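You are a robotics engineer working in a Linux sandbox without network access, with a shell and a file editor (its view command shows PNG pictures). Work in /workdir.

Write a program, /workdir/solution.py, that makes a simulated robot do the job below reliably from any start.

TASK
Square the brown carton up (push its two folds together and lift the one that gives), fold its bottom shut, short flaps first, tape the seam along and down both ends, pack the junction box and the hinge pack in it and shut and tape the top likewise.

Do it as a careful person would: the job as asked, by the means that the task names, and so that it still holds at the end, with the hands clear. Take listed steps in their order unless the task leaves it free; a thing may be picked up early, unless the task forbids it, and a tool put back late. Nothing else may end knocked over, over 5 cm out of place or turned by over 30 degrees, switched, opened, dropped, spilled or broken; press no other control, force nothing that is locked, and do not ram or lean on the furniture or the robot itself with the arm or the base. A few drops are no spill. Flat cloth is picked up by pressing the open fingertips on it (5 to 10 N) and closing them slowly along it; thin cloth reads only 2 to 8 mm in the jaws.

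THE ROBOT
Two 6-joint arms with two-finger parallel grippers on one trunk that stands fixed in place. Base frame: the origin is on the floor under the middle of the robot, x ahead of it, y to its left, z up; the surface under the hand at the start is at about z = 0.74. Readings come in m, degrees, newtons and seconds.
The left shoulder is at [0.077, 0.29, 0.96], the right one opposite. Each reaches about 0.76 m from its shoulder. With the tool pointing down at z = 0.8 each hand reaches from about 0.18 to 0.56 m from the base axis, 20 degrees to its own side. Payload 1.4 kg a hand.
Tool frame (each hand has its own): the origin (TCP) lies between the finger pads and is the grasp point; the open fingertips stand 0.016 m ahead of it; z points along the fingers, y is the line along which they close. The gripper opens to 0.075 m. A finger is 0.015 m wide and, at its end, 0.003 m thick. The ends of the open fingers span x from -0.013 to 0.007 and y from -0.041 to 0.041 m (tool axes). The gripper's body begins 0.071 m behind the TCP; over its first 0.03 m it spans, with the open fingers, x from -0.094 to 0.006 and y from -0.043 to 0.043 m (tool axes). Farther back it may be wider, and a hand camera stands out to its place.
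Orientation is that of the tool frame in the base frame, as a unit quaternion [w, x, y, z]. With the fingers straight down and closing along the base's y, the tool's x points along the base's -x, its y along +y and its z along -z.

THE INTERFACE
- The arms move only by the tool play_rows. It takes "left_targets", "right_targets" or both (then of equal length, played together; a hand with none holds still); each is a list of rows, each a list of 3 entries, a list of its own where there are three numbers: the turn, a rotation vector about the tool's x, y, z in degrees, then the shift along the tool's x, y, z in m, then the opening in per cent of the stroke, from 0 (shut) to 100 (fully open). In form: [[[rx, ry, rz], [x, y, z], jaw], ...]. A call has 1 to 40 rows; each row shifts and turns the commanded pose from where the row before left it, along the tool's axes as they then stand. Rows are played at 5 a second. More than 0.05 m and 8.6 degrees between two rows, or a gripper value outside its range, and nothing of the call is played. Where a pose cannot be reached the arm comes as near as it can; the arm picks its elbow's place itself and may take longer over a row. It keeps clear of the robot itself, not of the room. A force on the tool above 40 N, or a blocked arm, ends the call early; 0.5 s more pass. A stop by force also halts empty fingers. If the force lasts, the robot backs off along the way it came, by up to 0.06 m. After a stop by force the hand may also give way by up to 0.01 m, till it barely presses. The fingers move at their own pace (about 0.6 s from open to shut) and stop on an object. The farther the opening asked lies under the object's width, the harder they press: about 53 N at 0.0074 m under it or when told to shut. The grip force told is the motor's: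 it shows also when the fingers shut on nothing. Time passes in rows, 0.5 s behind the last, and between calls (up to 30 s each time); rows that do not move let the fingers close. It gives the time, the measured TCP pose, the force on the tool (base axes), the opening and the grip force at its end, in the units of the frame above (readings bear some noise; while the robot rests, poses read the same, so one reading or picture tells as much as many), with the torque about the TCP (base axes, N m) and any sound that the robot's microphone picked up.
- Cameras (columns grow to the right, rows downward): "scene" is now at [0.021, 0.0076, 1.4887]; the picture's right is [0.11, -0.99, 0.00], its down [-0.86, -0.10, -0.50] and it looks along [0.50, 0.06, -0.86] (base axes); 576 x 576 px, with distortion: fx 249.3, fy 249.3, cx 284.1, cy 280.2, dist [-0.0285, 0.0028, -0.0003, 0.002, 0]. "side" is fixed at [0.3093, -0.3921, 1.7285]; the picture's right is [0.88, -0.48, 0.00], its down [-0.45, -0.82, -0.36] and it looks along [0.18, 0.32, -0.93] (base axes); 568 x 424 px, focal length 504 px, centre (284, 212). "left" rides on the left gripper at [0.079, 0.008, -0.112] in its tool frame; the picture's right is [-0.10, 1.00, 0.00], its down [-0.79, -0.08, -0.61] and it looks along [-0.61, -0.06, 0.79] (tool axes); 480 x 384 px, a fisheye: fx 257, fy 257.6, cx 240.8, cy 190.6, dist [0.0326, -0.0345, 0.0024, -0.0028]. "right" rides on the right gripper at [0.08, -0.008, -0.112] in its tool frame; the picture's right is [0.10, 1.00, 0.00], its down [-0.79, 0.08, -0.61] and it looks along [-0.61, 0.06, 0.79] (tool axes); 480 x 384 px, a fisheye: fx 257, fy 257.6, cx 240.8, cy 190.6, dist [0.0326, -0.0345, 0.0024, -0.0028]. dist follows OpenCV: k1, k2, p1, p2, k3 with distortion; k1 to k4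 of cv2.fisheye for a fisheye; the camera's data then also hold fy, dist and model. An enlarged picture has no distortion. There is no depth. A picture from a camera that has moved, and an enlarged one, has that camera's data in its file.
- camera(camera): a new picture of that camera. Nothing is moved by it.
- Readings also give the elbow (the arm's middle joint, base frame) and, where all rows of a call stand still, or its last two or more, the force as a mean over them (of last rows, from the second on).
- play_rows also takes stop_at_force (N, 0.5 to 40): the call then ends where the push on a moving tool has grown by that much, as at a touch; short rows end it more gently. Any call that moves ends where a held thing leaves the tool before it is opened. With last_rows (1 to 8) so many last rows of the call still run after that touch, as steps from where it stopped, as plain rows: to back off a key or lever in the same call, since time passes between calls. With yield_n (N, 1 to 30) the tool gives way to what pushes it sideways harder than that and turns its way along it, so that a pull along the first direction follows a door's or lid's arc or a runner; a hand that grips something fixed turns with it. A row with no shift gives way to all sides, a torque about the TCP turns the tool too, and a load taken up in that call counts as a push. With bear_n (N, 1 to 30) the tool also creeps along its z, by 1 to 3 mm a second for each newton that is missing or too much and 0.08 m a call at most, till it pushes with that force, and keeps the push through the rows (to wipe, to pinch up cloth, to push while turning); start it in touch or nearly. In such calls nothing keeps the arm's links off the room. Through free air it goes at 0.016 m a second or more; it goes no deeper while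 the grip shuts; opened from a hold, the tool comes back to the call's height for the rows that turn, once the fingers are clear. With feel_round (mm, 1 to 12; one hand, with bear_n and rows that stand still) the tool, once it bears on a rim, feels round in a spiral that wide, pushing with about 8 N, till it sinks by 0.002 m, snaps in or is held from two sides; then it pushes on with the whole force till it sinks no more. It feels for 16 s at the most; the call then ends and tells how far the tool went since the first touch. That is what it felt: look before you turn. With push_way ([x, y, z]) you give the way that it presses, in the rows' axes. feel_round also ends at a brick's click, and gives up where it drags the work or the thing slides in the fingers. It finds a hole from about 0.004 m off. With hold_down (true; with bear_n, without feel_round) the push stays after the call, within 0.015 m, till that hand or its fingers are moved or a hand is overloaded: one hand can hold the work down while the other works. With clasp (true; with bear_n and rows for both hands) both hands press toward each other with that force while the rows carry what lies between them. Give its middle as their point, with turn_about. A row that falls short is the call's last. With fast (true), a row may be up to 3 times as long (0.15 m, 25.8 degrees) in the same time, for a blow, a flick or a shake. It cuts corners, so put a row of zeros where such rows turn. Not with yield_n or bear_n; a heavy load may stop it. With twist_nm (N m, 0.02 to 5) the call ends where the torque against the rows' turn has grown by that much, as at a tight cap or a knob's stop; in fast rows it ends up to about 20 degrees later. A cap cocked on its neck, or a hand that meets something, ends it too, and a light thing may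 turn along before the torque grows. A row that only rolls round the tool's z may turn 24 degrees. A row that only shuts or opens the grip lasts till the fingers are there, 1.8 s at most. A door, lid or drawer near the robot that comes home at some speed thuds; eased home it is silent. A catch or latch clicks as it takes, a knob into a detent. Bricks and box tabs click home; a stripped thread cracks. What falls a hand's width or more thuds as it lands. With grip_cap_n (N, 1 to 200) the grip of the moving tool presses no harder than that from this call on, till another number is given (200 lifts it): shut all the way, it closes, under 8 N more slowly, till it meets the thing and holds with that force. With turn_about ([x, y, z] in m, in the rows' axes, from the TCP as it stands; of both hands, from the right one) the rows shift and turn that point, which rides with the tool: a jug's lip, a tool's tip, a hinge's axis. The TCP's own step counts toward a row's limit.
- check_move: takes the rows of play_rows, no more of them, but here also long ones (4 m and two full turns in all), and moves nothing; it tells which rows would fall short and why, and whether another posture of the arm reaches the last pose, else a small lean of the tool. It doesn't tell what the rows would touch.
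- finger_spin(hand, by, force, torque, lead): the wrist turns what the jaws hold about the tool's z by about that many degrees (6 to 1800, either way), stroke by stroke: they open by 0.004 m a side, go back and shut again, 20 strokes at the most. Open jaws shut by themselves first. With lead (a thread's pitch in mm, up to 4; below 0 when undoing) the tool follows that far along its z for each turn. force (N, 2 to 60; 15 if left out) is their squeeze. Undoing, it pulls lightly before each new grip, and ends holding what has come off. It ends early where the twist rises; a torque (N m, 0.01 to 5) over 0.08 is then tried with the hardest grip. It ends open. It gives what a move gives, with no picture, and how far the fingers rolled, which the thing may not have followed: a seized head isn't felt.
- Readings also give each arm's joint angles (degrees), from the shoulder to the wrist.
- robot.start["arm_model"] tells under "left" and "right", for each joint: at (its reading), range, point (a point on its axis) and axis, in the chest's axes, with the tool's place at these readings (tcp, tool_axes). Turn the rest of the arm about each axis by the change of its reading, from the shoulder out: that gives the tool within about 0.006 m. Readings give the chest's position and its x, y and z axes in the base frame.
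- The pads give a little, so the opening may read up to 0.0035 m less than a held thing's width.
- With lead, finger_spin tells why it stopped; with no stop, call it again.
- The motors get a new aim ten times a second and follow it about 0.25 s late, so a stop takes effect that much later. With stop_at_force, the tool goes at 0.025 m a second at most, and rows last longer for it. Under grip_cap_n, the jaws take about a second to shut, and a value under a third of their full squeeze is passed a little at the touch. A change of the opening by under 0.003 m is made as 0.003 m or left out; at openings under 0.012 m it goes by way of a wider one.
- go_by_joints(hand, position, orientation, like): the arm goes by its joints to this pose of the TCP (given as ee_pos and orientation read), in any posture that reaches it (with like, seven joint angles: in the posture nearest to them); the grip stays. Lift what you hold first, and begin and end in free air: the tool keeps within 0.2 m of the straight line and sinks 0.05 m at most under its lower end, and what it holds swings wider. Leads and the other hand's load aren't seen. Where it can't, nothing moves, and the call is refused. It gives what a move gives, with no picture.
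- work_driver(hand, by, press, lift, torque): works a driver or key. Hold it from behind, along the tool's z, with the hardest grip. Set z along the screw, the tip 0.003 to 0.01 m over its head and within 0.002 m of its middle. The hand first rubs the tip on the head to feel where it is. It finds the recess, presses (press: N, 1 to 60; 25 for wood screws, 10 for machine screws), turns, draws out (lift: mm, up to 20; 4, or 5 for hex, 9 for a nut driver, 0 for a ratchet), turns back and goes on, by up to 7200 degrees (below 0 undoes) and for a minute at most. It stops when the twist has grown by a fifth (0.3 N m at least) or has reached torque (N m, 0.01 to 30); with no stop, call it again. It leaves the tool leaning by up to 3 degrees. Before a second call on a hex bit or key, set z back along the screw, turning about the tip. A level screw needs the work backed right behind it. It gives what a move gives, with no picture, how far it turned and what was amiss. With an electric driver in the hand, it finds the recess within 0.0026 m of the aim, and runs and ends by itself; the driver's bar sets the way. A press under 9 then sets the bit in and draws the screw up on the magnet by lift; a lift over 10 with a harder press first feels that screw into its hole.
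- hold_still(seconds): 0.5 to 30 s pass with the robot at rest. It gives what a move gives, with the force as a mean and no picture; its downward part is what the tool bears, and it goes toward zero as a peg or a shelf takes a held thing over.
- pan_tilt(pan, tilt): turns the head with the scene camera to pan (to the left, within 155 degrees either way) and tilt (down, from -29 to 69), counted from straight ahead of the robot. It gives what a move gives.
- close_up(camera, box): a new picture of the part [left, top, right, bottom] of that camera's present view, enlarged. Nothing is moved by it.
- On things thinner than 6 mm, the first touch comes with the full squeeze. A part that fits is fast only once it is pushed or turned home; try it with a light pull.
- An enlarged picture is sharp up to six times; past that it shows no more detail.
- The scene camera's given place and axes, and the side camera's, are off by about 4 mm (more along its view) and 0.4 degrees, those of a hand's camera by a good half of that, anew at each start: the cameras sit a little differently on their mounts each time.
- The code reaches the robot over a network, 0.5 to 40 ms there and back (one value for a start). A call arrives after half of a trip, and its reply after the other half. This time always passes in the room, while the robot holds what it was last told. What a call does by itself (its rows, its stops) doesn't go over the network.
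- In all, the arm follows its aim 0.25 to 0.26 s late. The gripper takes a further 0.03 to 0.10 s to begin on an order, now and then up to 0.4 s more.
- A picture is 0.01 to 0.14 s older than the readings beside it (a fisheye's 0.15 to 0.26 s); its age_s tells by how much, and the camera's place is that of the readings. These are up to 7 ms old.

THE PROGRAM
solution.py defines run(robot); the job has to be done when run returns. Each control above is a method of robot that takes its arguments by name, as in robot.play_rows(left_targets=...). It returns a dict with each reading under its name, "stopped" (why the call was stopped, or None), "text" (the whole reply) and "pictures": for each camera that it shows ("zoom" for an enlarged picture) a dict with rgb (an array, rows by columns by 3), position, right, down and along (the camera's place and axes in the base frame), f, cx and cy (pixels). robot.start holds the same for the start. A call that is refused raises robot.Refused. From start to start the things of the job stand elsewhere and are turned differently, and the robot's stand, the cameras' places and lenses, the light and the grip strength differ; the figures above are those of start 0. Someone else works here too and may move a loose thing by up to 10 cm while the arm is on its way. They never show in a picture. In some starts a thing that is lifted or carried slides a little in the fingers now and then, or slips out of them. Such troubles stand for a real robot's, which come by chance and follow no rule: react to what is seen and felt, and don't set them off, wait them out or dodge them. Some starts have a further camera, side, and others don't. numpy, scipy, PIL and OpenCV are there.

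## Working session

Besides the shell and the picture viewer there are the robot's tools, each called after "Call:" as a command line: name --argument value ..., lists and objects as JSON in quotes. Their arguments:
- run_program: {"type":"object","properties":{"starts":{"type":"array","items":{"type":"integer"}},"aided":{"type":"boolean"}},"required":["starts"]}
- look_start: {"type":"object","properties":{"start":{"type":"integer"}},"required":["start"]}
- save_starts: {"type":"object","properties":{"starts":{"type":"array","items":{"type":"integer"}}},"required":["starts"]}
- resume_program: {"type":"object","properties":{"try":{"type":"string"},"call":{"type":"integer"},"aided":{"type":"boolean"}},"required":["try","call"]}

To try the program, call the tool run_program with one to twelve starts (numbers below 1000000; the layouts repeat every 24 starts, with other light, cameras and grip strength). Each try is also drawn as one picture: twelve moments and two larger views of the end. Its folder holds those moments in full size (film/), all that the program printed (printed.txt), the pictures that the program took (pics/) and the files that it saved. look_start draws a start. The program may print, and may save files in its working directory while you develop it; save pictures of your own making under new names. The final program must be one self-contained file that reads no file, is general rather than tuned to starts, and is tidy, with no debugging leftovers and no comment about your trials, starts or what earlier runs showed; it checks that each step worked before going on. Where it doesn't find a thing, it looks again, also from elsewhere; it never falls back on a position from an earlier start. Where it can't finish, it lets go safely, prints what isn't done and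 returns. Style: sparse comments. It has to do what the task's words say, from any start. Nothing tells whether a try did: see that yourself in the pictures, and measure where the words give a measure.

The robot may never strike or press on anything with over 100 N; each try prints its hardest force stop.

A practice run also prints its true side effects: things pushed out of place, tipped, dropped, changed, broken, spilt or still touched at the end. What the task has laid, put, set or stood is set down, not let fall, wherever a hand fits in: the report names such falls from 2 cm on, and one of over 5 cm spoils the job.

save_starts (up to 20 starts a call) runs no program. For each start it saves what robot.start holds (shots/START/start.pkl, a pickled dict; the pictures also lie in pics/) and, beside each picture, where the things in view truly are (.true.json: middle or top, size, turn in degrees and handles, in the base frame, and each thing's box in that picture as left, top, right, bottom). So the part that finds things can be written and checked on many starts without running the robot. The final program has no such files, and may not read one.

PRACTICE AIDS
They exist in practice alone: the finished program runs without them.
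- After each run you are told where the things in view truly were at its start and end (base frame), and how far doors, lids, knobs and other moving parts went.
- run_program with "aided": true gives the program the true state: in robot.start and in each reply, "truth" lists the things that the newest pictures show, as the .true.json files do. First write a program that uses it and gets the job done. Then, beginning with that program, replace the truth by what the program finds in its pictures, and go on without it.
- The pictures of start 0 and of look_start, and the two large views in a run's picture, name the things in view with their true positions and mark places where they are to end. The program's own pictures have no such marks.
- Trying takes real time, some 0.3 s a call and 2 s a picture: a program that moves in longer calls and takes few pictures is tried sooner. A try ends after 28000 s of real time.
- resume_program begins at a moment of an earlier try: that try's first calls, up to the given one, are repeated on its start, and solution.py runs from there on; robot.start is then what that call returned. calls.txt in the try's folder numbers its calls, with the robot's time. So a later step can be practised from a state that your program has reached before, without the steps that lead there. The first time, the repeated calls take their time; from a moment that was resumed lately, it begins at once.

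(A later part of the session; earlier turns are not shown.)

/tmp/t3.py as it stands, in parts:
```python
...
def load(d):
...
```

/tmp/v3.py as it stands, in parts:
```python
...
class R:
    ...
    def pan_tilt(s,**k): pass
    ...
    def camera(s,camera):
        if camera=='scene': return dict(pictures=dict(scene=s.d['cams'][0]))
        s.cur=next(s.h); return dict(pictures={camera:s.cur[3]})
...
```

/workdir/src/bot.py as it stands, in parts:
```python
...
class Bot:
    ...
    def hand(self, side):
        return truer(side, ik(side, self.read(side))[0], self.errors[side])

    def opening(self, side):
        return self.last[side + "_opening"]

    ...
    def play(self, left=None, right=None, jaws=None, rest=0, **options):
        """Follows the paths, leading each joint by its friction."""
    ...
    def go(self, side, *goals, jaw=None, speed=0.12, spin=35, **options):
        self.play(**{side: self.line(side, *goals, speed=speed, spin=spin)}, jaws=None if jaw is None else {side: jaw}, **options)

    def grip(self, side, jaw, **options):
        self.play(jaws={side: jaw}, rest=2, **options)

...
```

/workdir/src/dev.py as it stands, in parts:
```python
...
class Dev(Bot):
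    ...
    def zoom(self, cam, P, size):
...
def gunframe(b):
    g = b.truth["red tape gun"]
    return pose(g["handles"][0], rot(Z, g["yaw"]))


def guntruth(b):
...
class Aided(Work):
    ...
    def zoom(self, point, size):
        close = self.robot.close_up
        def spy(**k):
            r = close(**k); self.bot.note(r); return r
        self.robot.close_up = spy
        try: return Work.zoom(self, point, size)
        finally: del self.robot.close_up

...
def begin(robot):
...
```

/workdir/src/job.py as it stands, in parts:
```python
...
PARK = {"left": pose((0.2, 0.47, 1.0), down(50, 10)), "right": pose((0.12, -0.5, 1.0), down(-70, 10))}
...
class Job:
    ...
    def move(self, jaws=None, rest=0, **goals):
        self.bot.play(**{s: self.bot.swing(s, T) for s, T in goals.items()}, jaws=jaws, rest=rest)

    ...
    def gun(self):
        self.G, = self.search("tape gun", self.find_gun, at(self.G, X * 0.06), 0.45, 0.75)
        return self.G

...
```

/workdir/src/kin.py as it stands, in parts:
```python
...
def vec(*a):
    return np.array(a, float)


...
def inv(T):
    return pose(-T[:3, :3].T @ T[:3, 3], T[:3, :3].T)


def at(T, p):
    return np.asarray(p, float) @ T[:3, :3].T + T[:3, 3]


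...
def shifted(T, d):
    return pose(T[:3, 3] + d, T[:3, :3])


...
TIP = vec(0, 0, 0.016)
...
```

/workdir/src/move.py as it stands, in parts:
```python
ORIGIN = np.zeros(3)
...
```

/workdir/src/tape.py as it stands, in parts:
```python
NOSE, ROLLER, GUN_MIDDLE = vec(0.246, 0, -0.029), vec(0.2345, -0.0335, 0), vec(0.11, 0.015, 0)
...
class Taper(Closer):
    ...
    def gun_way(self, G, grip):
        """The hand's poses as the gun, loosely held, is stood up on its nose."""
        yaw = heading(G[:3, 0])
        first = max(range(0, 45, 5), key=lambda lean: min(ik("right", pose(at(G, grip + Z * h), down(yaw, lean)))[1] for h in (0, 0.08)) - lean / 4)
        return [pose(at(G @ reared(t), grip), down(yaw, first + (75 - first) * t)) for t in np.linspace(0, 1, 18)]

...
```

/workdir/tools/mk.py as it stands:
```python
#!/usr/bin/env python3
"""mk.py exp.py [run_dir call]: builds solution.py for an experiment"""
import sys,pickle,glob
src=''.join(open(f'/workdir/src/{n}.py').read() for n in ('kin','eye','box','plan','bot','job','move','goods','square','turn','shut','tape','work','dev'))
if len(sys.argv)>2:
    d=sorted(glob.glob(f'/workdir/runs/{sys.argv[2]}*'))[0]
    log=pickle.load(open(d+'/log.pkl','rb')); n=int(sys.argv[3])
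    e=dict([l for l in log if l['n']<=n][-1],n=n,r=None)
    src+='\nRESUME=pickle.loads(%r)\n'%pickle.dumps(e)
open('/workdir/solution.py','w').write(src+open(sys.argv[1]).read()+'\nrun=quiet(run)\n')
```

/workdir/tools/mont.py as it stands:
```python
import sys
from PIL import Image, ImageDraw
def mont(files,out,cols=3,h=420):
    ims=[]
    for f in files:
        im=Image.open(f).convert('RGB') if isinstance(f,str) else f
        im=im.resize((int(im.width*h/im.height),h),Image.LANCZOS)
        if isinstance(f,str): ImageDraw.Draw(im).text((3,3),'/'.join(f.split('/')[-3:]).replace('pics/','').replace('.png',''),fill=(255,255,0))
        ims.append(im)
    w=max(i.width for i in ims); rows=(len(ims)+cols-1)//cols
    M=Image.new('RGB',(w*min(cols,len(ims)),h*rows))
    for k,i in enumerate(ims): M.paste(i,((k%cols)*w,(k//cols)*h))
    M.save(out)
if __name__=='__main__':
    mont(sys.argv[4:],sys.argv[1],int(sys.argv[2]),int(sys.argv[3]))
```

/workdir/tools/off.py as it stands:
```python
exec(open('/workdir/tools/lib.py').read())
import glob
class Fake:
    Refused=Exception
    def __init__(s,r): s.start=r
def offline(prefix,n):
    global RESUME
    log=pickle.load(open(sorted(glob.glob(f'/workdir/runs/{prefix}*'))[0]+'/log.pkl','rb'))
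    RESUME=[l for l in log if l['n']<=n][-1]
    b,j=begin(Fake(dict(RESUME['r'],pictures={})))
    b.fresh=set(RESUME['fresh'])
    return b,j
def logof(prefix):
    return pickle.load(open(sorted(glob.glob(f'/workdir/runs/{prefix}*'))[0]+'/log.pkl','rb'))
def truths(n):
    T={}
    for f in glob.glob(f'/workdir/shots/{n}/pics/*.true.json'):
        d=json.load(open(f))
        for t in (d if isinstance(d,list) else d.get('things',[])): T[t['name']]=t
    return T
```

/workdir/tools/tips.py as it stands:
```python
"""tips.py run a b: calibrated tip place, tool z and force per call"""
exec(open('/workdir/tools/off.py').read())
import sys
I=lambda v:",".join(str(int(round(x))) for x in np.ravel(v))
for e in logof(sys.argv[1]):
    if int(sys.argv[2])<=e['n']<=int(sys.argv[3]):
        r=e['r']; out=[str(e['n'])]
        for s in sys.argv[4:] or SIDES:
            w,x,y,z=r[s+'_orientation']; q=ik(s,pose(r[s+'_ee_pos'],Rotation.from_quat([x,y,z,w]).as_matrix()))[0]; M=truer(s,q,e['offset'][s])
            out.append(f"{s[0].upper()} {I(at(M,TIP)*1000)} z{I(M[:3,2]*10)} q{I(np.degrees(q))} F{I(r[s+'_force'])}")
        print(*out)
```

```bash
cd /workdir && sed -n '/DONE square/,$p' runs/106_start0/out.txt | grep -v " fold " | sed -n '/pinch/,$p' | tail -n +22 | cut -c1-700 | head -90
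```

```text
151 rolled K478,-45,856 ypr-107,0,-90 a88 f1,90,62,102,1,1,0,1 L-69,-32,-31 F0,-1,5 o0 R72,-61,25 F1,-1,4 o3
154 free f1,90,33,103,1,1,0,1 L-67,-31,-31 F0,0,4 o0 R128,-96,39 F4,1,0 o18
[155] see [ 0.479 -0.043] -107 err [-1 0 -5] [0 0 0] a 91/91 f [32 90 1 99]/[ 33 90 1 103]
158 held f1,90,32,97,1,1,0,1 L-69,-35,3 F1,-1,5 o0
roll 0.48 (0, 85)
161 pinch L-69,-34,3 F1,-1,5 o0 R67,-98,-71 F-3,-1,1 o3
162 rolled K481,-44,856 ypr-106,0,-90 a87 f38,90,32,100,1,1,0,1 L-69,-33,3 F0,0,6 o0 R69,-84,-35 F-2,-1,5 o3
163 out f38,90,32,88,1,1,0,1 L-92,-108,-8 F0,-1,-2 o0 R69,-84,-34 F-2,0,3 o3
164 rolled f59,90,32,89,2,1,0,1 L-91,-108,-10 F0,0,-2 o0 R69,-67,-20 F-1,0,4 o3
[165] see [ 0.481 -0.042] -107 err [ 1 1 -5] [ 0 0 -1] a 93/92 f [ 33 90 63 103]/[32 90 60 89]
166 over L-67,-124,14 F-7,2,-1 o75
167 astride K478,-42,856 ypr-106,0,-90 a88 f60,90,35,89,3,1,0,1 L-66,-86,13 F5,0,1 o75
168 back K478,-45,856 ypr-107,0,-90 a88 f45,90,36,88,0,1,1,1 L-66,-92,8 F4,1,2 o75 R69,-80,-30 F3,0,0 o3
170 free L-66,-92,8 F4,0,2 o75 R121,-84,-26 F0,2,-2 o19
171 on f64,90,61,89,-1,1,2,1 L-68,-69,4 F-2,0,10 o55
172 on f90,90,90,90,0,1,0,1 L-71,-41,-3 F-1,0,18 o41
[173] see [ 0.478 -0.045] -107 err [ 0 0 -5] [0 0 0] a 92/92 f [90 90 90 90]/[90 90 90 90]
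gun 39.0
178 handle R414,113,36 F-1,0,2 o22
181 lifted K 478 -45 -107 roller 475 -38 -292 hat 68 91 54 F 0 0 -6 
[182] see [ 0.478 -0.045] -107 err [ 0 0 -5] [0 0 0] a 92/92 f [90 90 90 90]/[90 90 90 90]
184 over K 478 -45 -107 roller -13 38 9 hat 71 35 92 F 0 -1 -2 
inhand [-5.  4. -6.] [-0.  3.  0.]
*rip (-10 11 6 | 3 -6 1)(-11 12 6 | 2 1 -1)(-12 12 6 | 0 1 -5)(-2 11 15 | -1 1 2)*rip (8 13 17 | -3 0 6)(23 12 19 | -2 1 7)(37 11 18 | -3 0 6)(50 12 16 | -3 0 5)*snap, rip (65 13 14 | -1 -1 3)(78 12 9 | -1 -1 0)*rip (94 13 7 | 1 -1 -3)(101 13 -2 | 5 -2 -6)(130 10 -3 | 6 -5 -9)(130 -24 2 | 3 -2 -1)(119 -19 3 | -1 3 -2)(116 -20 2 | 0 1 -1)(116 -21 4 | 0 1 0)(115 -21 3 | 0 1 0)*rip (115 -23 4 | 0 -1 1)(116 -22 7 | -2 -5 4)*rip (118 -12 8 | -2 0 3)(117 -12 6 | -2 -2 3)(116 -16 3 | -1 3 0)*rip (117 -28 1 | -1 2 -2)(118 -38 2 | -1 2 -2)*rip (118 -47 2 | -1 1 -2)(116 -54 2 | -1 0 -2)(118 -56 1 | 1 2 -2)*snap tab 4
218 nose K 478 -45 -107 roller 481 -144 -276 hat 62 89 56 F 0 0 -1 
220 laid K 478 -45 -107 roller 478 -137 -275 hat -23 0 1 F -4 1 7 
223 off
[225] see [ 0.478 -0.045] -107 err [ 0 0 -5] [0 0 0] a 92/92 f [90 90 90 90]/[90 90 90 90]
taped 0.61
[227] see [ 0.478 -0.045] -107 err [ 0 0 -5] [0 0 0] a 92/92 f [90 90 90 90]/[90 90 90 90]
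228 over L-68,-121,3 F-4,1,-1 o75
229 astride L-67,-80,1 F0,0,2 o75
230 on L-72,-46,-2 F1,0,6 o56
231 on L-70,-40,-5 F1,0,20 o41
[232] see [ 0.478 -0.046] -107 err [ 0 0 -5] [0 0 0] a 93/92 f [90 90 90 90]/[90 90 90 90]
gun 42.0
237 handle R420,112,51 F0,0,1 o22
240 lifted K 478 -45 -107 roller 476 -34 -309 hat 68 90 53 F -1 0 -6 
[241] see [ 0.478 -0.046] -107 err [ 0 0 -5] [0 0 0] a 93/92 f [90 90 90 90]/[90 90 90 90]
243 over K 478 -45 -107 roller -7 38 4 hat 70 36 91 F 0 -1 -2 
inhand [-9.  3.  2.] [-1.  1. -0.]
(-6 13 6 | 4 -6 6)*rip (-7 12 4 | 2 -1 3)(-7 12 2 | 1 -1 -1)*rip (-2 12 6 | -3 -1 1)(14 12 9 | -3 -1 4)*rip (26 12 8 | -2 -1 4)*rip (43 11 9 | 0 -1 4)*rip (54 12 5 | -2 -2 2)*rip (69 13 4 | 0 -2 0)(85 11 1 | 0 -2 -1)(100 11 0 | 1 -2 -3)(106 13 -12 | 5 -1 -10)(134 9 -7 | 5 -5 -6)(129 -20 -2 | 1 1 1)(122 -18 -4 | -2 3 -1)(119 -20 -4 | -1 1 0)(117 -19 -2 | -3 2 2)(117 -23 0 | -3 -1 4)*rip (117 -23 0 | -4 -1 4)(117 -20 3 | -4 -3 4)(116 -12 0 | -4 -2 2)(118 -10 0 | -4 -1 2)(116 -13 -3 | -4 4 -1)*rip (116 -24 -4 | -4 3 -1)(116 -36 -4 | -4 2 -2)*rip (118 -45 -5 | -4 2 -2)(118 -54 -3 | -4 0 -2)(121 -58 -8 | 0 -1 -4)*snap tab 3
277 nose K 478 -45 -107 roller 482 -141 -281 hat 66 90 55 F -2 0 -3 
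279 laid K 478 -45 -107 roller 477 -139 -273 hat -12 11 0 F -5 0 8 
282 off
[284] see [ 0.478 -0.045] -107 err [ 0 0 -5] [0 0 0] a 92/92 f [90 90 90 90]/[90 90 90 90]
taped 1.0
286 ready L-127,-11,-44 F0,-1,2 o0 R129,-15,41 F-3,2,1 o0
287 turned -42 K483,-37,856 ypr-42,0,-90 a88 L-130,-15,-50 F2,-2,-2 o0 R135,-18,29 F-6,1,0 o0
[288] see [ 0.483 -0.037] -42 err [ 0 0 -5] [0 0 0] a 91/92 f [90 90 90 90]/[90 90 90 90]
289 ready L-56,-13,101 F1,0,1 o0 R51,-17,-100 F3,-3,-2 o0
290 turned 48 K487,-30,856 ypr50,0,-90 a88 L-60,-16,101 F2,-2,-2 o0 R43,-19,-107 F-6,1,0 o0
[291] see [ 0.487 -0.03 ] -130 err [ 0 0 -5] [0 0 0] a 92/92 f [90 90 90 90]/[90 90 90 90]
292 ready L126,-12,39 F0,0,2 o0 R-132,-13,-37 F0,-1,1 o0
293 turned -107 K510,-34,856 ypr79,0,-90 a88 L134,-15,49 F-4,-1,1 o0 R-133,-16,-4 F3,-1,-2 o0
[294] see [ 0.511 -0.034] -101 err [ 1 0 -5] [0 0 0] a 92/92 f [90 90 90 90]/[90 90 90 90]
!r-11 295 ready L121,-13,81 F4,-1,0 o75 R-132,-6,-36 F1,0,0 o75
!r-5 !r-7 296 clamped K515,-21,856 ypr80,0,-90 a88 L83,-15,45 F-7,9,3 o75 R-120,-8,-34 F-2,-5,0 o75
!r-6 297 moved K485,-28,856 ypr78,0,-90 a88 L82,-12,47 F2,4,0 o75 R-119,-11,-35 F6,-5,0 o75
298 centred -108 [ 0.475  -0.04    0.7341] K480,-27,856 ypr81,0,-90 a88 L114,-11,70 F3,-2,1 o75 R-151,-15,-57 F-6,0,-1 o75
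[299] see [ 0.481 -0.027] -99 err [ 0 0 -5] [0 0 0] a 91/92 f [90 90 90 90]/[90 90 90 90]
300 ready K535,-35,856 ypr59,0,-90 a88 L115,-14,63 F-5,-2,0 o49 R-158,-17,40 F3,0,-1 o0
301 turned -107 K542,-61,856 ypr55,0,-90 a88 L130,-14,74 F-5,-1,0 o1 R-144,-16,69 F4,1,-1 o0
[302] see [ 0.542 -0.061] -125 err [ 0 0 -5] [0 0 0] a 92/92 f [90 90 90 90]/[90 90 90 90]
303 ready K557,-60,856 ypr61,0,-90 a88 L111,-13,92 F5,0,0 o75 R-143,-14,-54 F-6,1,-1 o75
304 clamped K615,-58,856 ypr89,0,-90 a88 L90,-15,76 F-4,3,0 o75 R-101,-14,91 F6,-4,0 o75
305 moved K609,-30,856 ypr86,0,-90 a88 L66,-20,155 F4,-1,0 o75 R-107,-19,121 F-5,0,-1 o75
306 centred -108 [ 0.475  -0.04    0.7341] L115,-12,186 F2,-1,-1 o75 R-159,-15,87 F-5,1,-1 o75
!! again carton 0.9636508
[308] see [ 0.61 -0.03] -94 err [ 1 -1 -5] [0 0 0] a 92/92 f [90 90 90 90]/[90 90 90 90]
309 ready K671,-26,858 ypr65,0,-89 a88 L104,-11,63 F-3,0,1 o30 R-166,-15,44 F6,-1,0 o0
310 turned -107 K671,-65,856 ypr72,0,-90 a88 L146,-14,32 F-6,1,1 o0 R-118,-15,106 F4,0,0 o0
<carton 0.89> [311] see [ 0.673 -0.067] -108 err [ 2 -2 -5] [0 0 0] a 93/92 f [90 90 90 90]/[90 90 90 90]
312 ready L111,-15,81 F-1,0,-2 o75 R-171,19,75 F-8,2,-1 o75
313 clamped K674,-77,856 ypr68,0,-90 a88 L92,-18,56 F-7,5,0 o75 R-127,13,90 F-8,-1,0 o75
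314 moved K624,-25,856 ypr99,0,-90 a88 L96,-20,152 F4,-1,0 o75 R-81,-17,154 F6,0,0 o75
315 centred -108 [ 0.475  -0.04    0.7341] L152,-11,172 F3,-1,-1 o75 R-137,-15,136 F-6,1,-1 o75
!! again carton 0.9586767
[317] see [ 0.625 -0.026] -81 err [ 1 0 -5] [0 0 0] a 92/92 f [90 90 90 90]/[90 90 90 90]
318 ready K676,-26,856 ypr78,0,-90 a88 L125,-12,57 F-5,0,2 o39 R-146,-16,42 F4,-1,-1 o0
319 turned -107 K681,-47,856 ypr79,0,-90 a88 L138,-14,6 F-6,0,2 o0 R-116,-15,112 F4,1,-1 o0
<carton 0.92> [320] see [ 0.683 -0.046] -101 err [ 2 1 -5] [0 0 0] a 90/92 f [90 90 90 90]/[90 90 90 90]
!r-9 321 ready K675,-55,856 ypr82,0,-90 a88 L134,-16,67 F-1,-1,-1 o75 R-149,28,133 F4,0,-2 o75
!r-6 322 clamped K677,-70,856 ypr83,0,-90 a88 L102,-16,37 F-7,2,-1 o75 R-94,18,144 F-7,0,-1 o75
!r-6 !r-6 !r-6 !r-5 !r-5 323 moved K680,-68,856 ypr83,0,-90 a88 L87,-21,233 F4,-1,0 o75 R-83,-16,187 F5,-1,0 o75
324 centred -108 [ 0.475  -0.04    0.7341] L136,-11,267 F3,-1,-1 o75 R-134,-15,154 F-7,2,-1 o75
!! again carton 0.8063450398262129
<carton 0.81> [328] see [ 0.682 -0.067] -97 err [ 2 1 -5] [0 0 0] a 90/92 f [90 90 90 90]/[90 90 90 90]
!! att left -0.43
329 ready L129,-8,-40 F-4,2,3 o1 R-125,-17,41 F-4,2,0 o0
```

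```bash
cd /workdir && for s in 1 3 18; do echo "## $s"; sed -n '/DONE square/,$p' runs/106_start$s/out.txt | sed -n '/^gun/,$p' | grep -v "see\| on \|astride\| over L\|off$" | cut -c1-620 | head -22; tail -3 runs/106_start$s/out.txt; done
```

```text
## 1
gun 11.0
192 handle R413,107,255 F0,0,2 o22
195 lifted K 518 5 -106 roller 344 -48 -474 hat 100 91 53 F 7 -2 -3 
198 over K 518 5 -106 roller -9 30 11 hat 69 37 90 F -3 -1 -6 
inhand [-2.  1. -2.] [-2.  1. -0.]
(-12 11 11 | 2 -6 2)*rip (-14 12 8 | 0 1 -1)(-12 11 9 | -2 2 -5)(-2 12 18 | -2 2 2)(9 12 20 | -4 2 7)(24 11 23 | -4 2 7)(39 12 20 | -1 1 6)(55 11 19 | 0 2 5)(67 12 16 | 0 1 2)(81 12 15 | 0 1 2)*snap, rip (94 12 15 | -1 1 1)(99 15 4 | 3 0 -6)(135 7 -4 | 9 -8 -13)(130 -24 6 | 4 -3 0)(121 -20 7 | 0 1 0)(116 -20 6 | 0 1 -1)(116 -20 6 | -1 2 -1)(116 -19 5 | -1 2 -1)*rip (117 -21 5 | -1 1 -1)(117 -20 11 | -2 -4 4)(117 -14 12 | -2 -3 6)(117 -10 11 | -2 -3 5)(117 -15 9 | -2 3 1)*rip (117 -25 9 | -2 2 0)(116 -36 7 | -2 2 -1)*rip (115 -42 5 | -2 2 -1)(117 -51 6 | -2 1 -1)(119 -54 0 | 1 2 -6)*snap tab 3
232 nose K 519 4 -106 roller 354 -141 -508 hat 99 93 52 F 1 0 -2 
234 laid K 519 4 -106 roller 358 -138 -495 hat 18 11 0 F -7 2 4 
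taped 0.11
gun 2.0
251 handle R414,110,271 F-2,1,1 o22
254 lifted K 519 4 -106 roller 353 -57 -451 hat 96 89 55 F 8 -2 -2 
257 over K 519 4 -106 roller -11 28 20 hat 70 37 92 F -3 0 -6 
inhand [-2.  2. -7.] [ 0.  2. -0.]
(-13 11 17 | 1 -6 2)(-15 12 15 | 0 2 0)(-16 12 17 | -2 3 -2)(-3 11 20 | -3 3 3)(9 13 24 | -2 2 6)(23 12 24 | -3 2 7)(37 12 23 | -3 2 7)(53 12 21 | 0 1 4)(66 12 19 | 0 1 2)(79 12 16 | -1 1 0)(94 12 17 | 0 1 0)*rip (101 14 4 | 5 -1 -7)(133 7 -3 | 8 -7 -13)(131 -26 8 | 4 -4 -1)(120 -20 9 | 0 1 0)(116 -19 8 | 0 3 -3)(116 -20 7 | -1 2 -2)(116 -20 8 | 0 2 -1)*rip (118 -22 9 | -1 1 -1)(117 -21 12 | -1 -5 3)*rip (115 -14 15 | -2 -5 4)(116 -10 14 | -2 -2 5)(117 -13 13 | -2 5 3)*rip (116 -25 12 | -2 3 2)(116 -37 11 | -2 1 1)*rip (116 -45 10 | -2 1 0)(114 -51 10 | -2 1 0)(119 -54 4 | 0 1 -6)*snap tab 4
291 nose K 519 4 -106 roller 359 -145 -497 hat 94 90 54 F -1 -1 -2 
293 laid K 519 4 -106 roller 358 -139 -491 hat 18 11 0 F -7 2 3 
taped 0.11
gun 4.0
310 handle R415,108,268 F-1,0,1 o22
313 lifted K 519 4 -106 roller 354 -55 -446 hat 97 90 54 F 8 -2 -4 
316 over K 519 4 -106 roller -9 32 16 hat 70 37 90 F -1 -1 -4 
taped 0.11
HALT the tape does not take
[385] see [0.514 0.005] -106 err [-5 1 -2] [0 0 0] a 93/93 f [90 91 90 90]/[90 91 90 90]
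## 3
gun 43.0
184 handle R434,105,91 F0,0,2 o22
!! stopped stopped in row 16 (right hand): the held thing left the tool; the commanded pose is now th
!! recover stopped in row 16 (right hand)
taped 0.0
196 over f53,90,52,87,2,1,0,1 L-71,-128,-2 F-5,2,-1 o75
gun 45.0
205 handle R521,105,112 F-1,0,2 o22
!! stopped stopped in row 17 (right hand): the held thing left the tool; the commanded pose is now th
!! recover stopped in row 17 (right hand)
taped 0.0
217 over f51,90,53,87,1,1,0,1 L-70,-128,-4 F-6,2,-2 o75
gun 54.0
226 handle R519,105,122 F-1,0,1 o22
!! stopped stopped in row 17 (right hand): the held thing left the tool; the commanded pose is now th
!! recover stopped in row 17 (right hand)
taped 0.0
238 over f52,90,53,87,1,1,0,1 L-70,-129,-4 F-4,1,-1 o75
gun 49.0
247 handle R525,104,134 F0,0,1 o22
!! stopped stopped in row 16 (right hand): the held thing left the tool; the commanded pose is now th
!! recover stopped in row 16 (right hand)
taped 0.0
HALT the tape does not take
[263] see [ 0.497 -0.042] -103 err [-4 5 1] [0 0 0] a 90/90 f [53 90 52 87]/[53 90 52 87]
## 18
gun 25.0
178 handle R508,113,-58 F0,0,1 o22
181 lifted K 421 -31 -105 roller 479 -42 -191 hat 87 89 55 F 0 1 -6 
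184 over K 421 -31 -105 roller -13 32 14 hat 74 36 92 F 0 -1 -2 
inhand [ -5.   2. -16.] [ 0.  3. -0.]
(-16 13 12 | 1 -4 3)*rip (-17 12 11 | 0 3 -1)(-16 12 11 | -2 4 -4)(-3 12 15 | -2 4 2)(7 13 21 | -4 5 6)(24 12 20 | -2 5 6)(35 12 18 | -4 4 5)(49 12 15 | -3 4 4)*snap, rip (65 12 12 | -1 4 2)(79 12 11 | -1 3 1)*rip (93 12 7 | 0 3 -1)(104 15 -4 | 10 1 -12)(132 8 0 | 9 -7 -8)(129 -24 5 | 3 -2 -2)(117 -17 6 | -1 4 -1)(115 -19 5 | 2 2 -2)(117 -21 6 | 0 2 -2)(116 -22 8 | 0 2 -2)*rip (116 -25 10 | 0 0 -1)(115 -19 13 | -1 -2 3)*rip (115 -16 16 | -1 -3 4)(117 -13 16 | -1 -1 3)(116 -19 14 | 0 1 1)*rip (116 -29 11 | 0 1 -1)(117 -40 11 | -1 1 -2)*rip (116 -46 11 | -1 2 -1)(117 -54 11 | -1 2 -1)(118 -60 8 | 1 -3 0)*snap tab 4
218 nose K 422 -32 -105 roller 475 -142 -192 hat 93 93 55 F 1 0 -1 
220 laid K 422 -32 -105 roller 478 -136 -175 hat -8 -9 1 F 0 0 5 
taped 0.49
gun 27.0
237 handle R509,115,-50 F0,0,1 o22
240 lifted K 423 -32 -105 roller 477 -39 -204 hat 93 92 55 F 1 -1 -5 
243 over K 423 -32 -105 roller -10 34 13 hat 75 36 92 F 0 -1 -2 
inhand [ -8.   1. -15.] [-0.  3. -0.]
(-12 13 9 | 2 -5 1)*rip (-14 12 9 | 0 2 -1)(-13 12 9 | -2 4 -4)(-1 11 16 | -3 4 2)(9 13 19 | -4 4 6)(25 13 18 | -3 4 7)(37 13 18 | -3 4 6)(52 12 15 | -3 3 4)*snap, rip (67 13 11 | 0 3 2)(83 12 11 | 0 3 0)*rip (97 11 6 | 0 3 -1)(106 16 -4 | 9 1 -12)(133 9 1 | 8 -6 -7)(131 -23 7 | 4 -2 1)(118 -16 5 | -2 5 0)(116 -18 5 | 0 3 -1)(116 -19 6 | -1 2 -2)(116 -21 7 | -2 1 0)*rip (117 -24 10 | -2 0 0)(116 -22 14 | -3 -3 4)*rip (116 -15 12 | -2 -3 3)(117 -13 12 | -2 -3 3)(115 -16 12 | -2 2 1)*rip (117 -29 7 | -2 1 -2)(117 -39 7 | -3 2 -3)*rip (117 -49 6 | -2 0 -3)(116 -55 8 | -3 1 -1)(118 -54 4 | 0 1 -3)*snap tab 4
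277 nose K 423 -32 -105 roller 476 -143 -186 hat 89 90 56 F 0 1 -1 
279 laid K 423 -32 -105 roller 479 -139 -174 hat 12 11 0 F -1 0 4 
taped 0.48
gun 27.0
296 handle R509,115,-49 F0,0,1 o22
299 lifted K 423 -32 -105 roller 479 -43 -200 hat 90 90 55 F 0 0 -7 
302 over K 423 -32 -105 roller -14 33 14 hat 74 36 92 F 0 -1 -2 
taped 0.61
HALT the tape does not take
[409] see [ 0.432 -0.031] -104 err [ 9 0 -6] [0 0 1] a 92/92 f [90 90 90 90]/[90 90 90 90]
```

```bash
cd /workdir && python3 - <<'E'
import pickle,glob,cv2,numpy as np
rows=[]
for f in ['runs/106_start0','runs/106_start1','runs/106_start18']:
    g=sorted(glob.glob(f+'/gun*.pkl'))[0]; d=pickle.load(open(g,'rb'))
    a,b=[c['rgb'] for c in d['cams']]
    rows.append(np.vstack([cv2.resize(a,(480,480)),b]))
cv2.imwrite('v/a.png',np.hstack(rows)[...,::-1])
E
python3 tools/tips.py 106_start3 182 186 right; python3 tools/tips.py 106_start0 176 180 right
```

```text
182 R 471,-492,814 z5,-1,-9 q-28,26,20,4,-6,-13 F-3,2,1
183 R 469,-490,744 z5,-1,-9 q-28,36,24,-9,-6,-13 F0,0,2
184 R 471,-492,744 z5,-1,-9 q-28,36,24,-10,-6,-13 F0,-1,2
185 R 576,-521,944 z9,-2,-3 q-29,19,30,-43,-13,-4 F-2,0,0
186 R 576,-521,944 z9,-2,-3 q-29,19,30,-43,-13,-4 F1,0,1
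176 R 393,-451,813 z2,-1,-10 q-24,23,21,31,0,1 F-1,0,1
177 R 391,-450,743 z2,-1,-10 q-24,32,26,17,0,1 F0,-1,2
178 R 393,-452,743 z2,-1,-10 q-24,32,26,16,0,1 F-1,0,1
179 R 510,-501,940 z9,-4,-3 q-24,10,45,-41,-1,1 F-3,1,-1
180 R 510,-501,940 z9,-4,-3 q-24,9,45,-40,-1,1 F-3,2,-1
```

View /workdir/v/a.png

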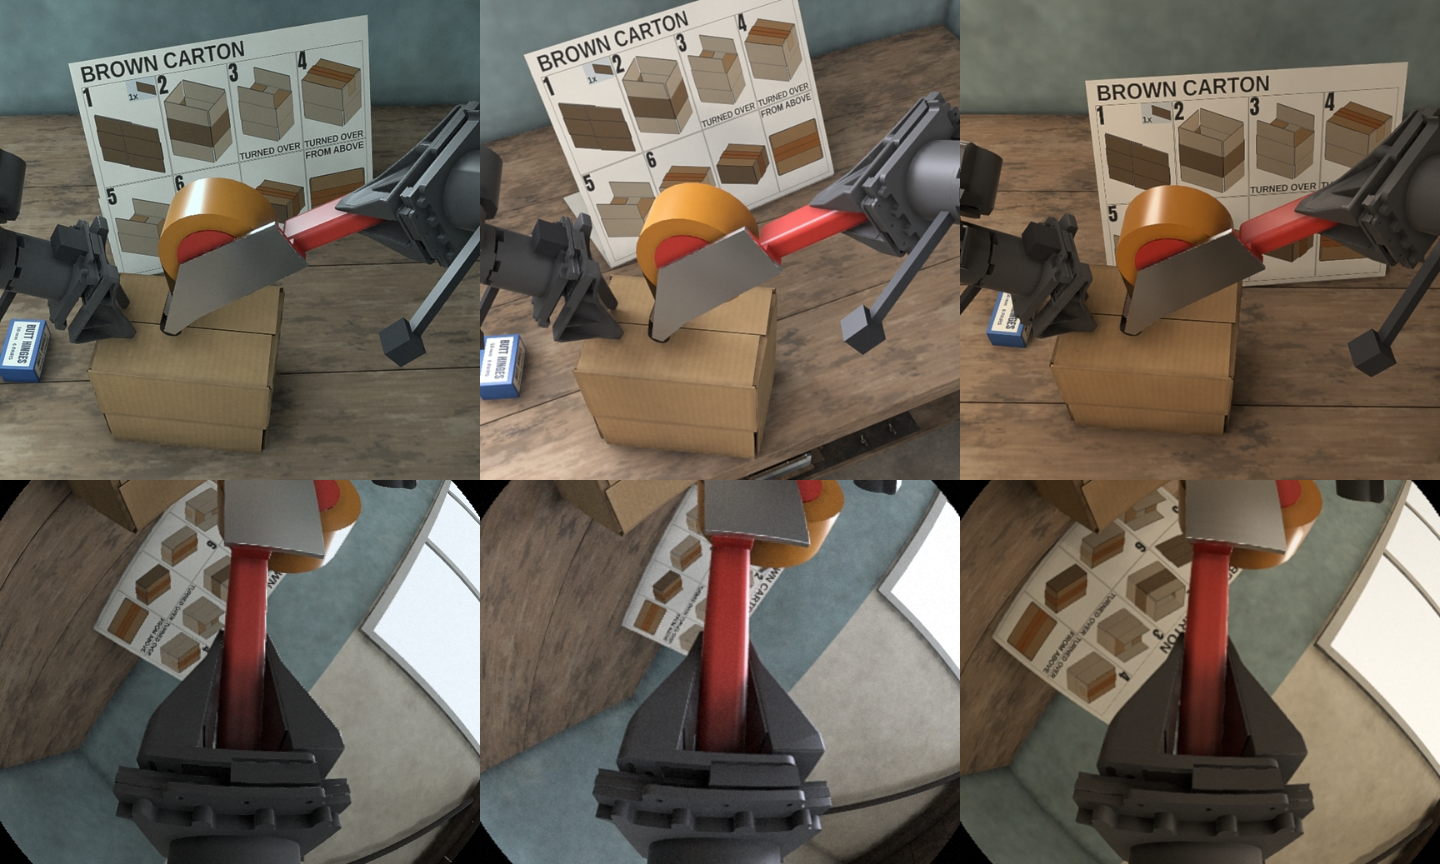

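```bash
cd /workdir && cat > exp/e60.py <<'E'

def run(robot):
    b,j=begin(robot)
    G=j.G; way=j.gun_way(G, vec(-0.003, 0, -0.003))
    def show():
        b.zoom("scene",b.hand("right")[:3,3],0.35); T=guntruth(b)
        print(b.robot.n,"grip in gun",(at(inv(T)@b.hand("right"),ORIGIN)*1000).round(),b.truth["red tape gun"]["tilt"],"nose",(at(T,NOSE)*1000).round(),b.opening("right"),b.last["right_finger_force"])
        robot.camera(camera="right")["pictures"]["right"]["rgb"]
    show(); print("G err",((G-gunframe(b))[:3,3]*1000).round())
    b.load["right"] = 2.2, ORIGIN
    try:
        for k in range(0,18,3):
            b.play(right=way[k:k+3]); show()
    except Halt: pass
    robot.pan_tilt(pan=120,tilt=0)
E
python3 tools/mk.py exp/e60.py 106_start3 184
```

```text
(no output)
```

Call:
resume_program --try "106_start3" --call 184 --aided true

```text
start 3: the program ran to its end; ended at 358 s after 19 calls; force stops 0; side effects: carton back bottom is still touched; carton front bottom is still touched; picture: runs/107_start3/film.png
truly, at the start (base frame, m): brown carton middle [0.521, -0.123, 0.734], turned -80.0 degrees; junction box middle [0.492, 0.115, 0.754], turned 33.0 degrees; brown carton inside top [0.482, -0.13, 0.806], turned -80.0 degrees; hinge pack middle [0.594, 0.157, 0.75], turned -89.0 degrees; brown carton back bottom flap middle [0.466, -0.275, 0.743], turned to 0.0 degrees (shut 90.0, open 0.0); red tape gun middle [0.563, -0.5, 0.762], turned -12.0 degrees; brown carton back wall middle [0.546, -0.261, 0.743], turned to 178.0 degrees (shut 90.0, open 0.0)
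truly, at the end (base frame, m): brown carton middle [0.433, -0.03, 0.849], turned -106.0 degrees; junction box middle [0.519, 0.283, 0.754], turned -3.0 degrees; brown carton inside top [0.502, -0.049, 0.889], turned -106.0 degrees; hinge pack middle [0.6, 0.179, 0.75], turned -12.0 degrees; brown carton left bottom flap middle [0.52, 0.014, 0.892], turned to 89.0 degrees (shut 90.0, open 0.0); brown carton left wall middle [0.53, 0.049, 0.849], turned to 90.1 degrees (shut 90.0, open 0.0); brown carton back bottom flap middle [0.538, -0.059, 0.903], turned to 77.0 degrees (shut 90.0, open 0.0); brown carton front bottom flap middle [0.467, -0.039, 0.901], turned to 80.4 degrees (shut 90.0, open 0.0); brown carton back wall middle [0.571, -0.069, 0.849], turned to 89.9 degrees (shut 90.0, open 0.0); brown carton left top flap middle [0.53, 0.048, 0.772], turned to 1.2 degrees (shut 90.0, open 0.0); red tape gun middle [0.562, -0.521, 0.762], turned -15.0 degrees; brown carton front top flap middle [0.434, -0.03, 0.768], turned to 1.6 degrees (shut 90.0, open 0.0); brown carton back top flap middle [0.571, -0.069, 0.768], turned to 0.0 degrees (shut 90.0, open 0.0); leaflet middle [0.827, -0.089, 0.865], turned -104.0 degrees
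truly, parts that move: brown carton back bottom flap turns from 90 (shut) to 0 (open) degrees: 0 at the start, -41.1 to 90.3 on the way, 77 at the end; brown carton back wall turns from 90 (shut) to 0 (open) degrees: 178 at the start, 45 to 178 on the way, 89.9 at the end; brown carton front bottom flap turns from 90 (shut) to 0 (open) degrees: 0 at the start, 0 to 90.3 on the way, 80.4 at the end; brown carton left bottom flap turns from 90 (shut) to 0 (open) degrees: 0 at the start, 0 to 94.2 on the way, 89 at the end; brown carton back top flap turns from 90 (shut) to 0 (open) degrees: 0 at the start, -1.4 to 1.8 on the way, 0 at the end; brown carton left wall turns from 90 (shut) to 0 (open) degrees: 2 at the start, 2 to 135 on the way, 90.1 at the end; brown carton front top flap turns from 90 (shut) to 0 (open) degrees: 0 at the start, -1 to 2.2 on the way, 1.6 at the end; brown carton left top flap turns from 90 (shut) to 0 (open) degrees: 0 at the start, -1.4 to 1.3 on the way, 1.2 at the end
```

```bash
cd /workdir && d=$(ls -d runs/107*); cat $d/out.txt; ls $d/pics; python3 tools/mont.py v/a.png 6 240 $(ls $d/pics/*zoom.png | head -6) $(ls $d/pics/*right.png | tail -6)
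```

```text
186 grip in gun [-6.  6. -4.] 0 nose [ 708. -548.  731.] 0.0222 5.3
G err [-1.  5.  0.]
188 grip in gun [-6.  4. -2.] 6 nose [ 708. -547.  730.] 0.0222 5.3
190 grip in gun [-8.  2. -5.] 16 nose [ 708. -548.  729.] 0.0218 5.5
192 grip in gun [-9.  2.  3.] 21 nose [ 712. -549.  731.] 0.0218 5.4
194 grip in gun [-12.   6.  15.] 28 nose [ 712. -549.  719.] 0.0229 10.6
!! stopped stopped in row 3 (right hand): the held thing left the tool; the commanded pose is now the
223_scene.json
223_scene.png
224_zoom.json
224_zoom.png
225_right.json
225_right.png
227_zoom.json
227_zoom.png
228_right.json
228_right.png
230_zoom.json
230_zoom.png
231_right.json
231_right.png
233_zoom.json
233_zoom.png
234_right.json
234_right.png
236_zoom.json
236_zoom.png
237_right.json
237_right.png
```

View /workdir/v/a.png

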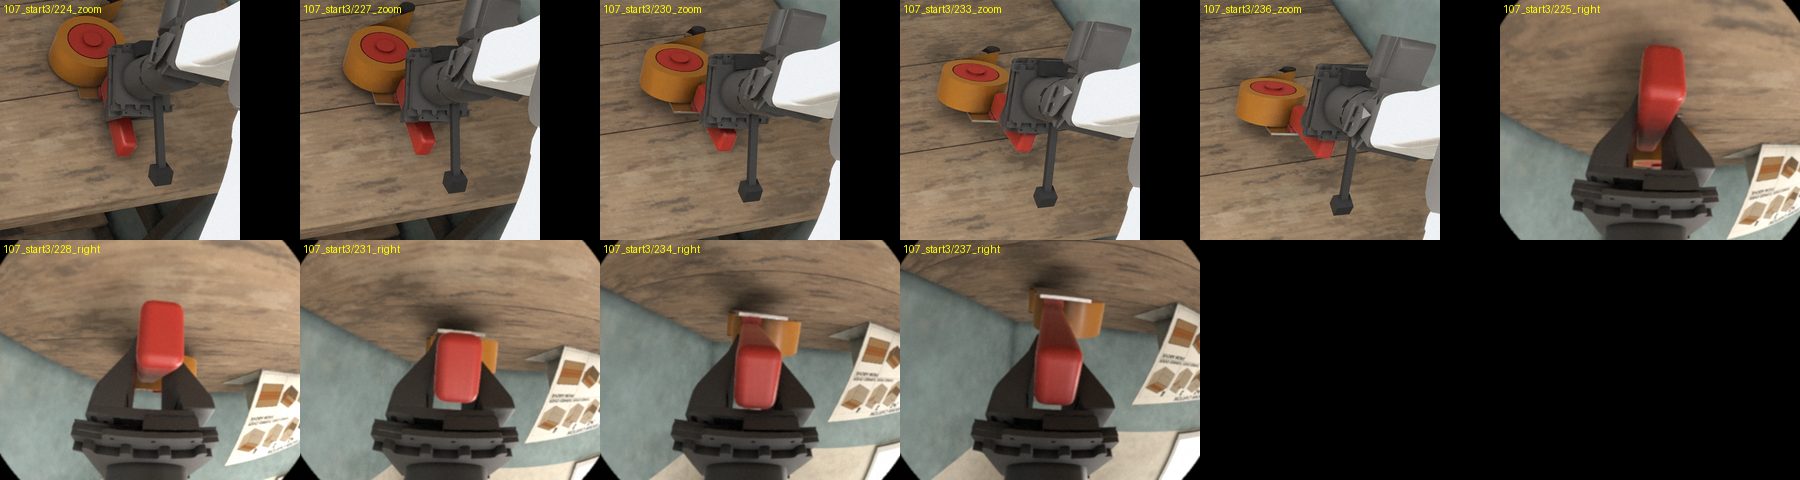

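```bash
cd /workdir && cat > exp/e60.py <<'E'

def run(robot):
    b,j=begin(robot)
    def show(tag):
        b.zoom("scene",b.hand("right")[:3,3],0.35); T=guntruth(b)
        print(b.robot.n,tag,"grip in gun",(at(inv(T)@b.hand("right"),ORIGIN)*1000).round(),b.truth["red tape gun"]["tilt"],"nose",(at(T,NOSE)*1000).round(),b.opening("right"),b.last["right_finger_force"])
    b.grip("right",80); b.go("right",shifted(b.cmd["right"],Z*0.08))
    for cap in (9,12,16,22):
        print("cap",cap)
        j.move(right=PARK["right"])
        G=j.gun(); way=j.gun_way(G, vec(-0.003, 0, -0.003))
        j.move(dict(right=80),right=shifted(way[0], Z * 0.07)); b.go("right", way[0], speed=0.06); b.grip("right", 0, grip_cap_n=cap)
        b.load["right"] = 2.2, ORIGIN; show("in")
        try:
            b.play(right=way[:10]); show("half")
            b.play(right=way[10:],rest=2); show("up")
            b.grip("right", 0, grip_cap_n=200); show("firm")
            b.load["right"] = 1.0, ORIGIN
            b.grip("right", 0, grip_cap_n=cap); b.play(right=way[::-1],rest=1); show("laid")
        except Halt: pass
        b.load["right"] = 0, TIP
        b.grip("right",80,grip_cap_n=200); b.go("right",shifted(b.cmd["right"],Z*0.08))
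    robot.pan_tilt(pan=120,tilt=0)
E
python3 tools/mk.py exp/e60.py 106_start3 184
```

```text
(no output)
```

Call:
resume_program --try "106_start3" --call 184 --aided true

```text
start 3: the program ran to its end; ended at 457 s after 72 calls; force stops 0; side effects: carton back bottom is still touched; carton front bottom is still touched; picture: runs/108_start3/film.png
truly, at the start (base frame, m): brown carton middle [0.521, -0.123, 0.734], turned -80.0 degrees; junction box middle [0.492, 0.115, 0.754], turned 33.0 degrees; brown carton inside top [0.482, -0.13, 0.806], turned -80.0 degrees; hinge pack middle [0.594, 0.157, 0.75], turned -89.0 degrees; brown carton back bottom flap middle [0.466, -0.275, 0.743], turned to 0.0 degrees (shut 90.0, open 0.0); red tape gun middle [0.563, -0.5, 0.762], turned -12.0 degrees; brown carton back wall middle [0.546, -0.261, 0.743], turned to 178.0 degrees (shut 90.0, open 0.0)
truly, at the end (base frame, m): brown carton middle [0.433, -0.03, 0.849], turned -106.0 degrees; junction box middle [0.519, 0.283, 0.754], turned -3.0 degrees; brown carton inside top [0.502, -0.049, 0.889], turned -106.0 degrees; brown carton left bottom flap middle [0.52, 0.014, 0.891], turned to 90.0 degrees (shut 90.0, open 0.0); brown carton left wall middle [0.53, 0.049, 0.849], turned to 90.0 degrees (shut 90.0, open 0.0); brown carton front bottom flap middle [0.467, -0.04, 0.895], turned to 90.3 degrees (shut 90.0, open 0.0); brown carton back bottom flap middle [0.537, -0.059, 0.895], turned to 90.3 degrees (shut 90.0, open 0.0); brown carton back wall middle [0.571, -0.069, 0.849], turned to 90.0 degrees (shut 90.0, open 0.0); red tape gun middle [0.57, -0.514, 0.762], turned -10.0 degrees; brown carton left top flap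 middle [0.53, 0.048, 0.772], turned to 1.2 degrees (shut 90.0, open 0.0); brown carton right bottom flap middle [0.484, -0.113, 0.891], turned to 90.1 degrees (shut 90.0, open 0.0); brown carton front top flap middle [0.434, -0.03, 0.768], turned to 1.5 degrees (shut 90.0, open 0.0); brown carton back top flap middle [0.571, -0.069, 0.768], turned to 0.0 degrees (shut 90.0, open 0.0); brown carton right wall middle [0.475, -0.147, 0.849], turned to 90.0 degrees (shut 90.0, open 0.0); brown carton right top flap middle [0.475, -0.147, 0.772], turned to 1.0 degrees (shut 90.0, open 0.0); leaflet middle [0.827, -0.089, 0.865], turned -104.0 degrees
truly, parts that move: brown carton back bottom flap turns from 90 (shut) to 0 (open) degrees: 0 at the start, 0 to 90.3 on the way, 90.3 at the end; brown carton back wall turns from 90 (shut) to 0 (open) degrees: 178 at the start, 89.9 to 178 on the way, 90 at the end; brown carton left bottom flap turns from 90 (shut) to 0 (open) degrees: 90 at the start, 90 to 90 on the way, 90 at the end; brown carton left wall turns from 90 (shut) to 0 (open) degrees: 90.1 at the start, 90 to 90.1 on the way, 90 at the end; brown carton front bottom flap turns from 90 (shut) to 0 (open) degrees: 90.3 at the start, 90.3 to 90.3 on the way, 90.3 at the end; brown carton left top flap turns from 90 (shut) to 0 (open) degrees: 1.2 at the start, 1.2 to 1.2 on the way, 1.2 at the end; brown carton right bottom flap turns from 90 (shut) to 0 (open) degrees: 90.1 at the start, 90.1 to 90.1 on the way, 90.1 at the end; brown carton front top flap turns from 90 (shut) to 0 (open) degrees: 1.6 at the start, 1.5 to 1.6 on the way, 1.5 at the end
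```

```bash
cd /workdir && d=$(ls -d runs/108*); cat $d/out.txt
```

```text
cap 9
193 in grip in gun [-5.  6. -4.] 0 nose [ 709. -544.  731.] 0.0218 10.6
195 half grip in gun [-6.  3. -4.] 10 nose [ 725. -549.  779.] 0.0218 10.4
197 up grip in gun [-3.  6. -4.] 10 nose [ 805. -572.  931.] 0.0218 10.2
199 firm grip in gun [-2.  6. -3.] 10 nose [ 805. -575.  933.] 0.0218 50.1
202 laid grip in gun [-3.  6. -0.] 0 nose [ 709. -549.  731.] 0.0218 10.8
cap 12
210 in grip in gun [-6.  5. -5.] 0 nose [ 710. -547.  731.] 0.0218 14.8
212 half grip in gun [-6.  3. -6.] 9 nose [ 730. -551.  787.] 0.0218 15.3
214 up grip in gun [-2.  6. -5.] 11 nose [ 806. -575.  937.] 0.0218 14.6
216 firm grip in gun [-3.  6. -4.] 11 nose [ 807. -576.  937.] 0.0218 50.6
219 laid grip in gun [-3.  6. -2.] 1 nose [ 710. -550.  730.] 0.0218 11.0
cap 16
227 in grip in gun [-5.  6. -4.] 0 nose [ 710. -550.  731.] 0.0218 15.7
229 half grip in gun [-6.  2. -5.] 10 nose [ 730. -553.  784.] 0.0218 15.7
231 up grip in gun [-2.  6. -3.] 11 nose [ 808. -574.  936.] 0.0218 15.5
233 firm grip in gun [-2.  6. -3.] 11 nose [ 808. -574.  936.] 0.0218 50.0
236 laid grip in gun [-4.  6. -2.] 1 nose [ 714. -552.  731.] 0.0218 15.9
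cap 22
244 in grip in gun [-4.  6. -4.] 0 nose [ 715. -547.  731.] 0.0218 20.0
246 half grip in gun [-4.  4. -5.] 9 nose [ 732. -554.  787.] 0.0218 20.1
248 up grip in gun [ 1.  7. -4.] 11 nose [ 810. -575.  936.] 0.0218 19.9
250 firm grip in gun [ 0.  7. -4.] 11 nose [ 811. -573.  937.] 0.0218 50.5
253 laid grip in gun [-3.  6. -2.] 2 nose [ 717. -554.  729.] 0.0218 21.5
```

```bash
cd /workdir && d=$(ls -d runs/108*); python3 tools/mont.py v/a.png 6 260 $(ls $d/pics/*zoom.png | sed -n '2,6p;10p'); python3 tools/tips.py 108_start3 190 202 right
```

```text
190 R 469,-488,743 z5,-1,-9 q-28,36,24,-10,-6,-13 F0,0,1
191 R 472,-490,744 z5,-1,-9 q-28,36,24,-10,-6,-13 F0,0,2
194 R 500,-496,838 z7,-2,-7 q-29,20,34,-22,-11,-9 F3,-1,-5
196 R 578,-515,910 z9,-2,-4 q-28,23,29,-42,-12,-3 F-3,1,-2
198 R 578,-515,910 z9,-2,-4 q-28,23,29,-42,-12,-2 F-4,1,-3
200 R 578,-515,904 z9,-2,-4 q-28,24,29,-42,-12,-2 F-4,2,-3
201 R 474,-495,748 z5,-1,-9 q-28,36,23,-10,-6,-13 F-3,2,1
```

View /workdir/v/a.png

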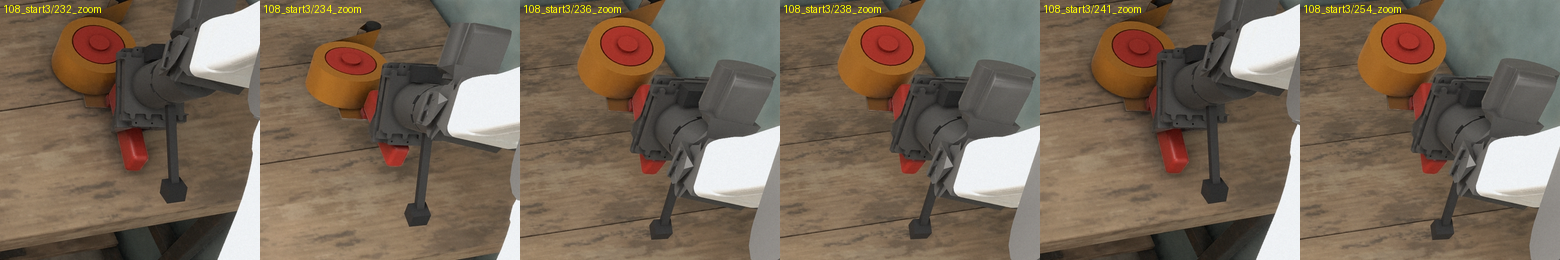

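```bash
cd /workdir && sed -i 's/for cap in (9,12,16,22):/for cap,x in ((6,-0.013),(9,-0.013),(12,-0.013),(16,-0.013),(12,-0.010),(12,-0.007)):/; s/vec(-0.003, 0, -0.003)/vec(x,0,-0.003)/; s/print("cap",cap)/print("cap",cap,x)/; s/; show("half")//; s/; show("firm")//' exp/e60.py && python3 tools/mk.py exp/e60.py 106_start3 184
```

```text
(no output)
```

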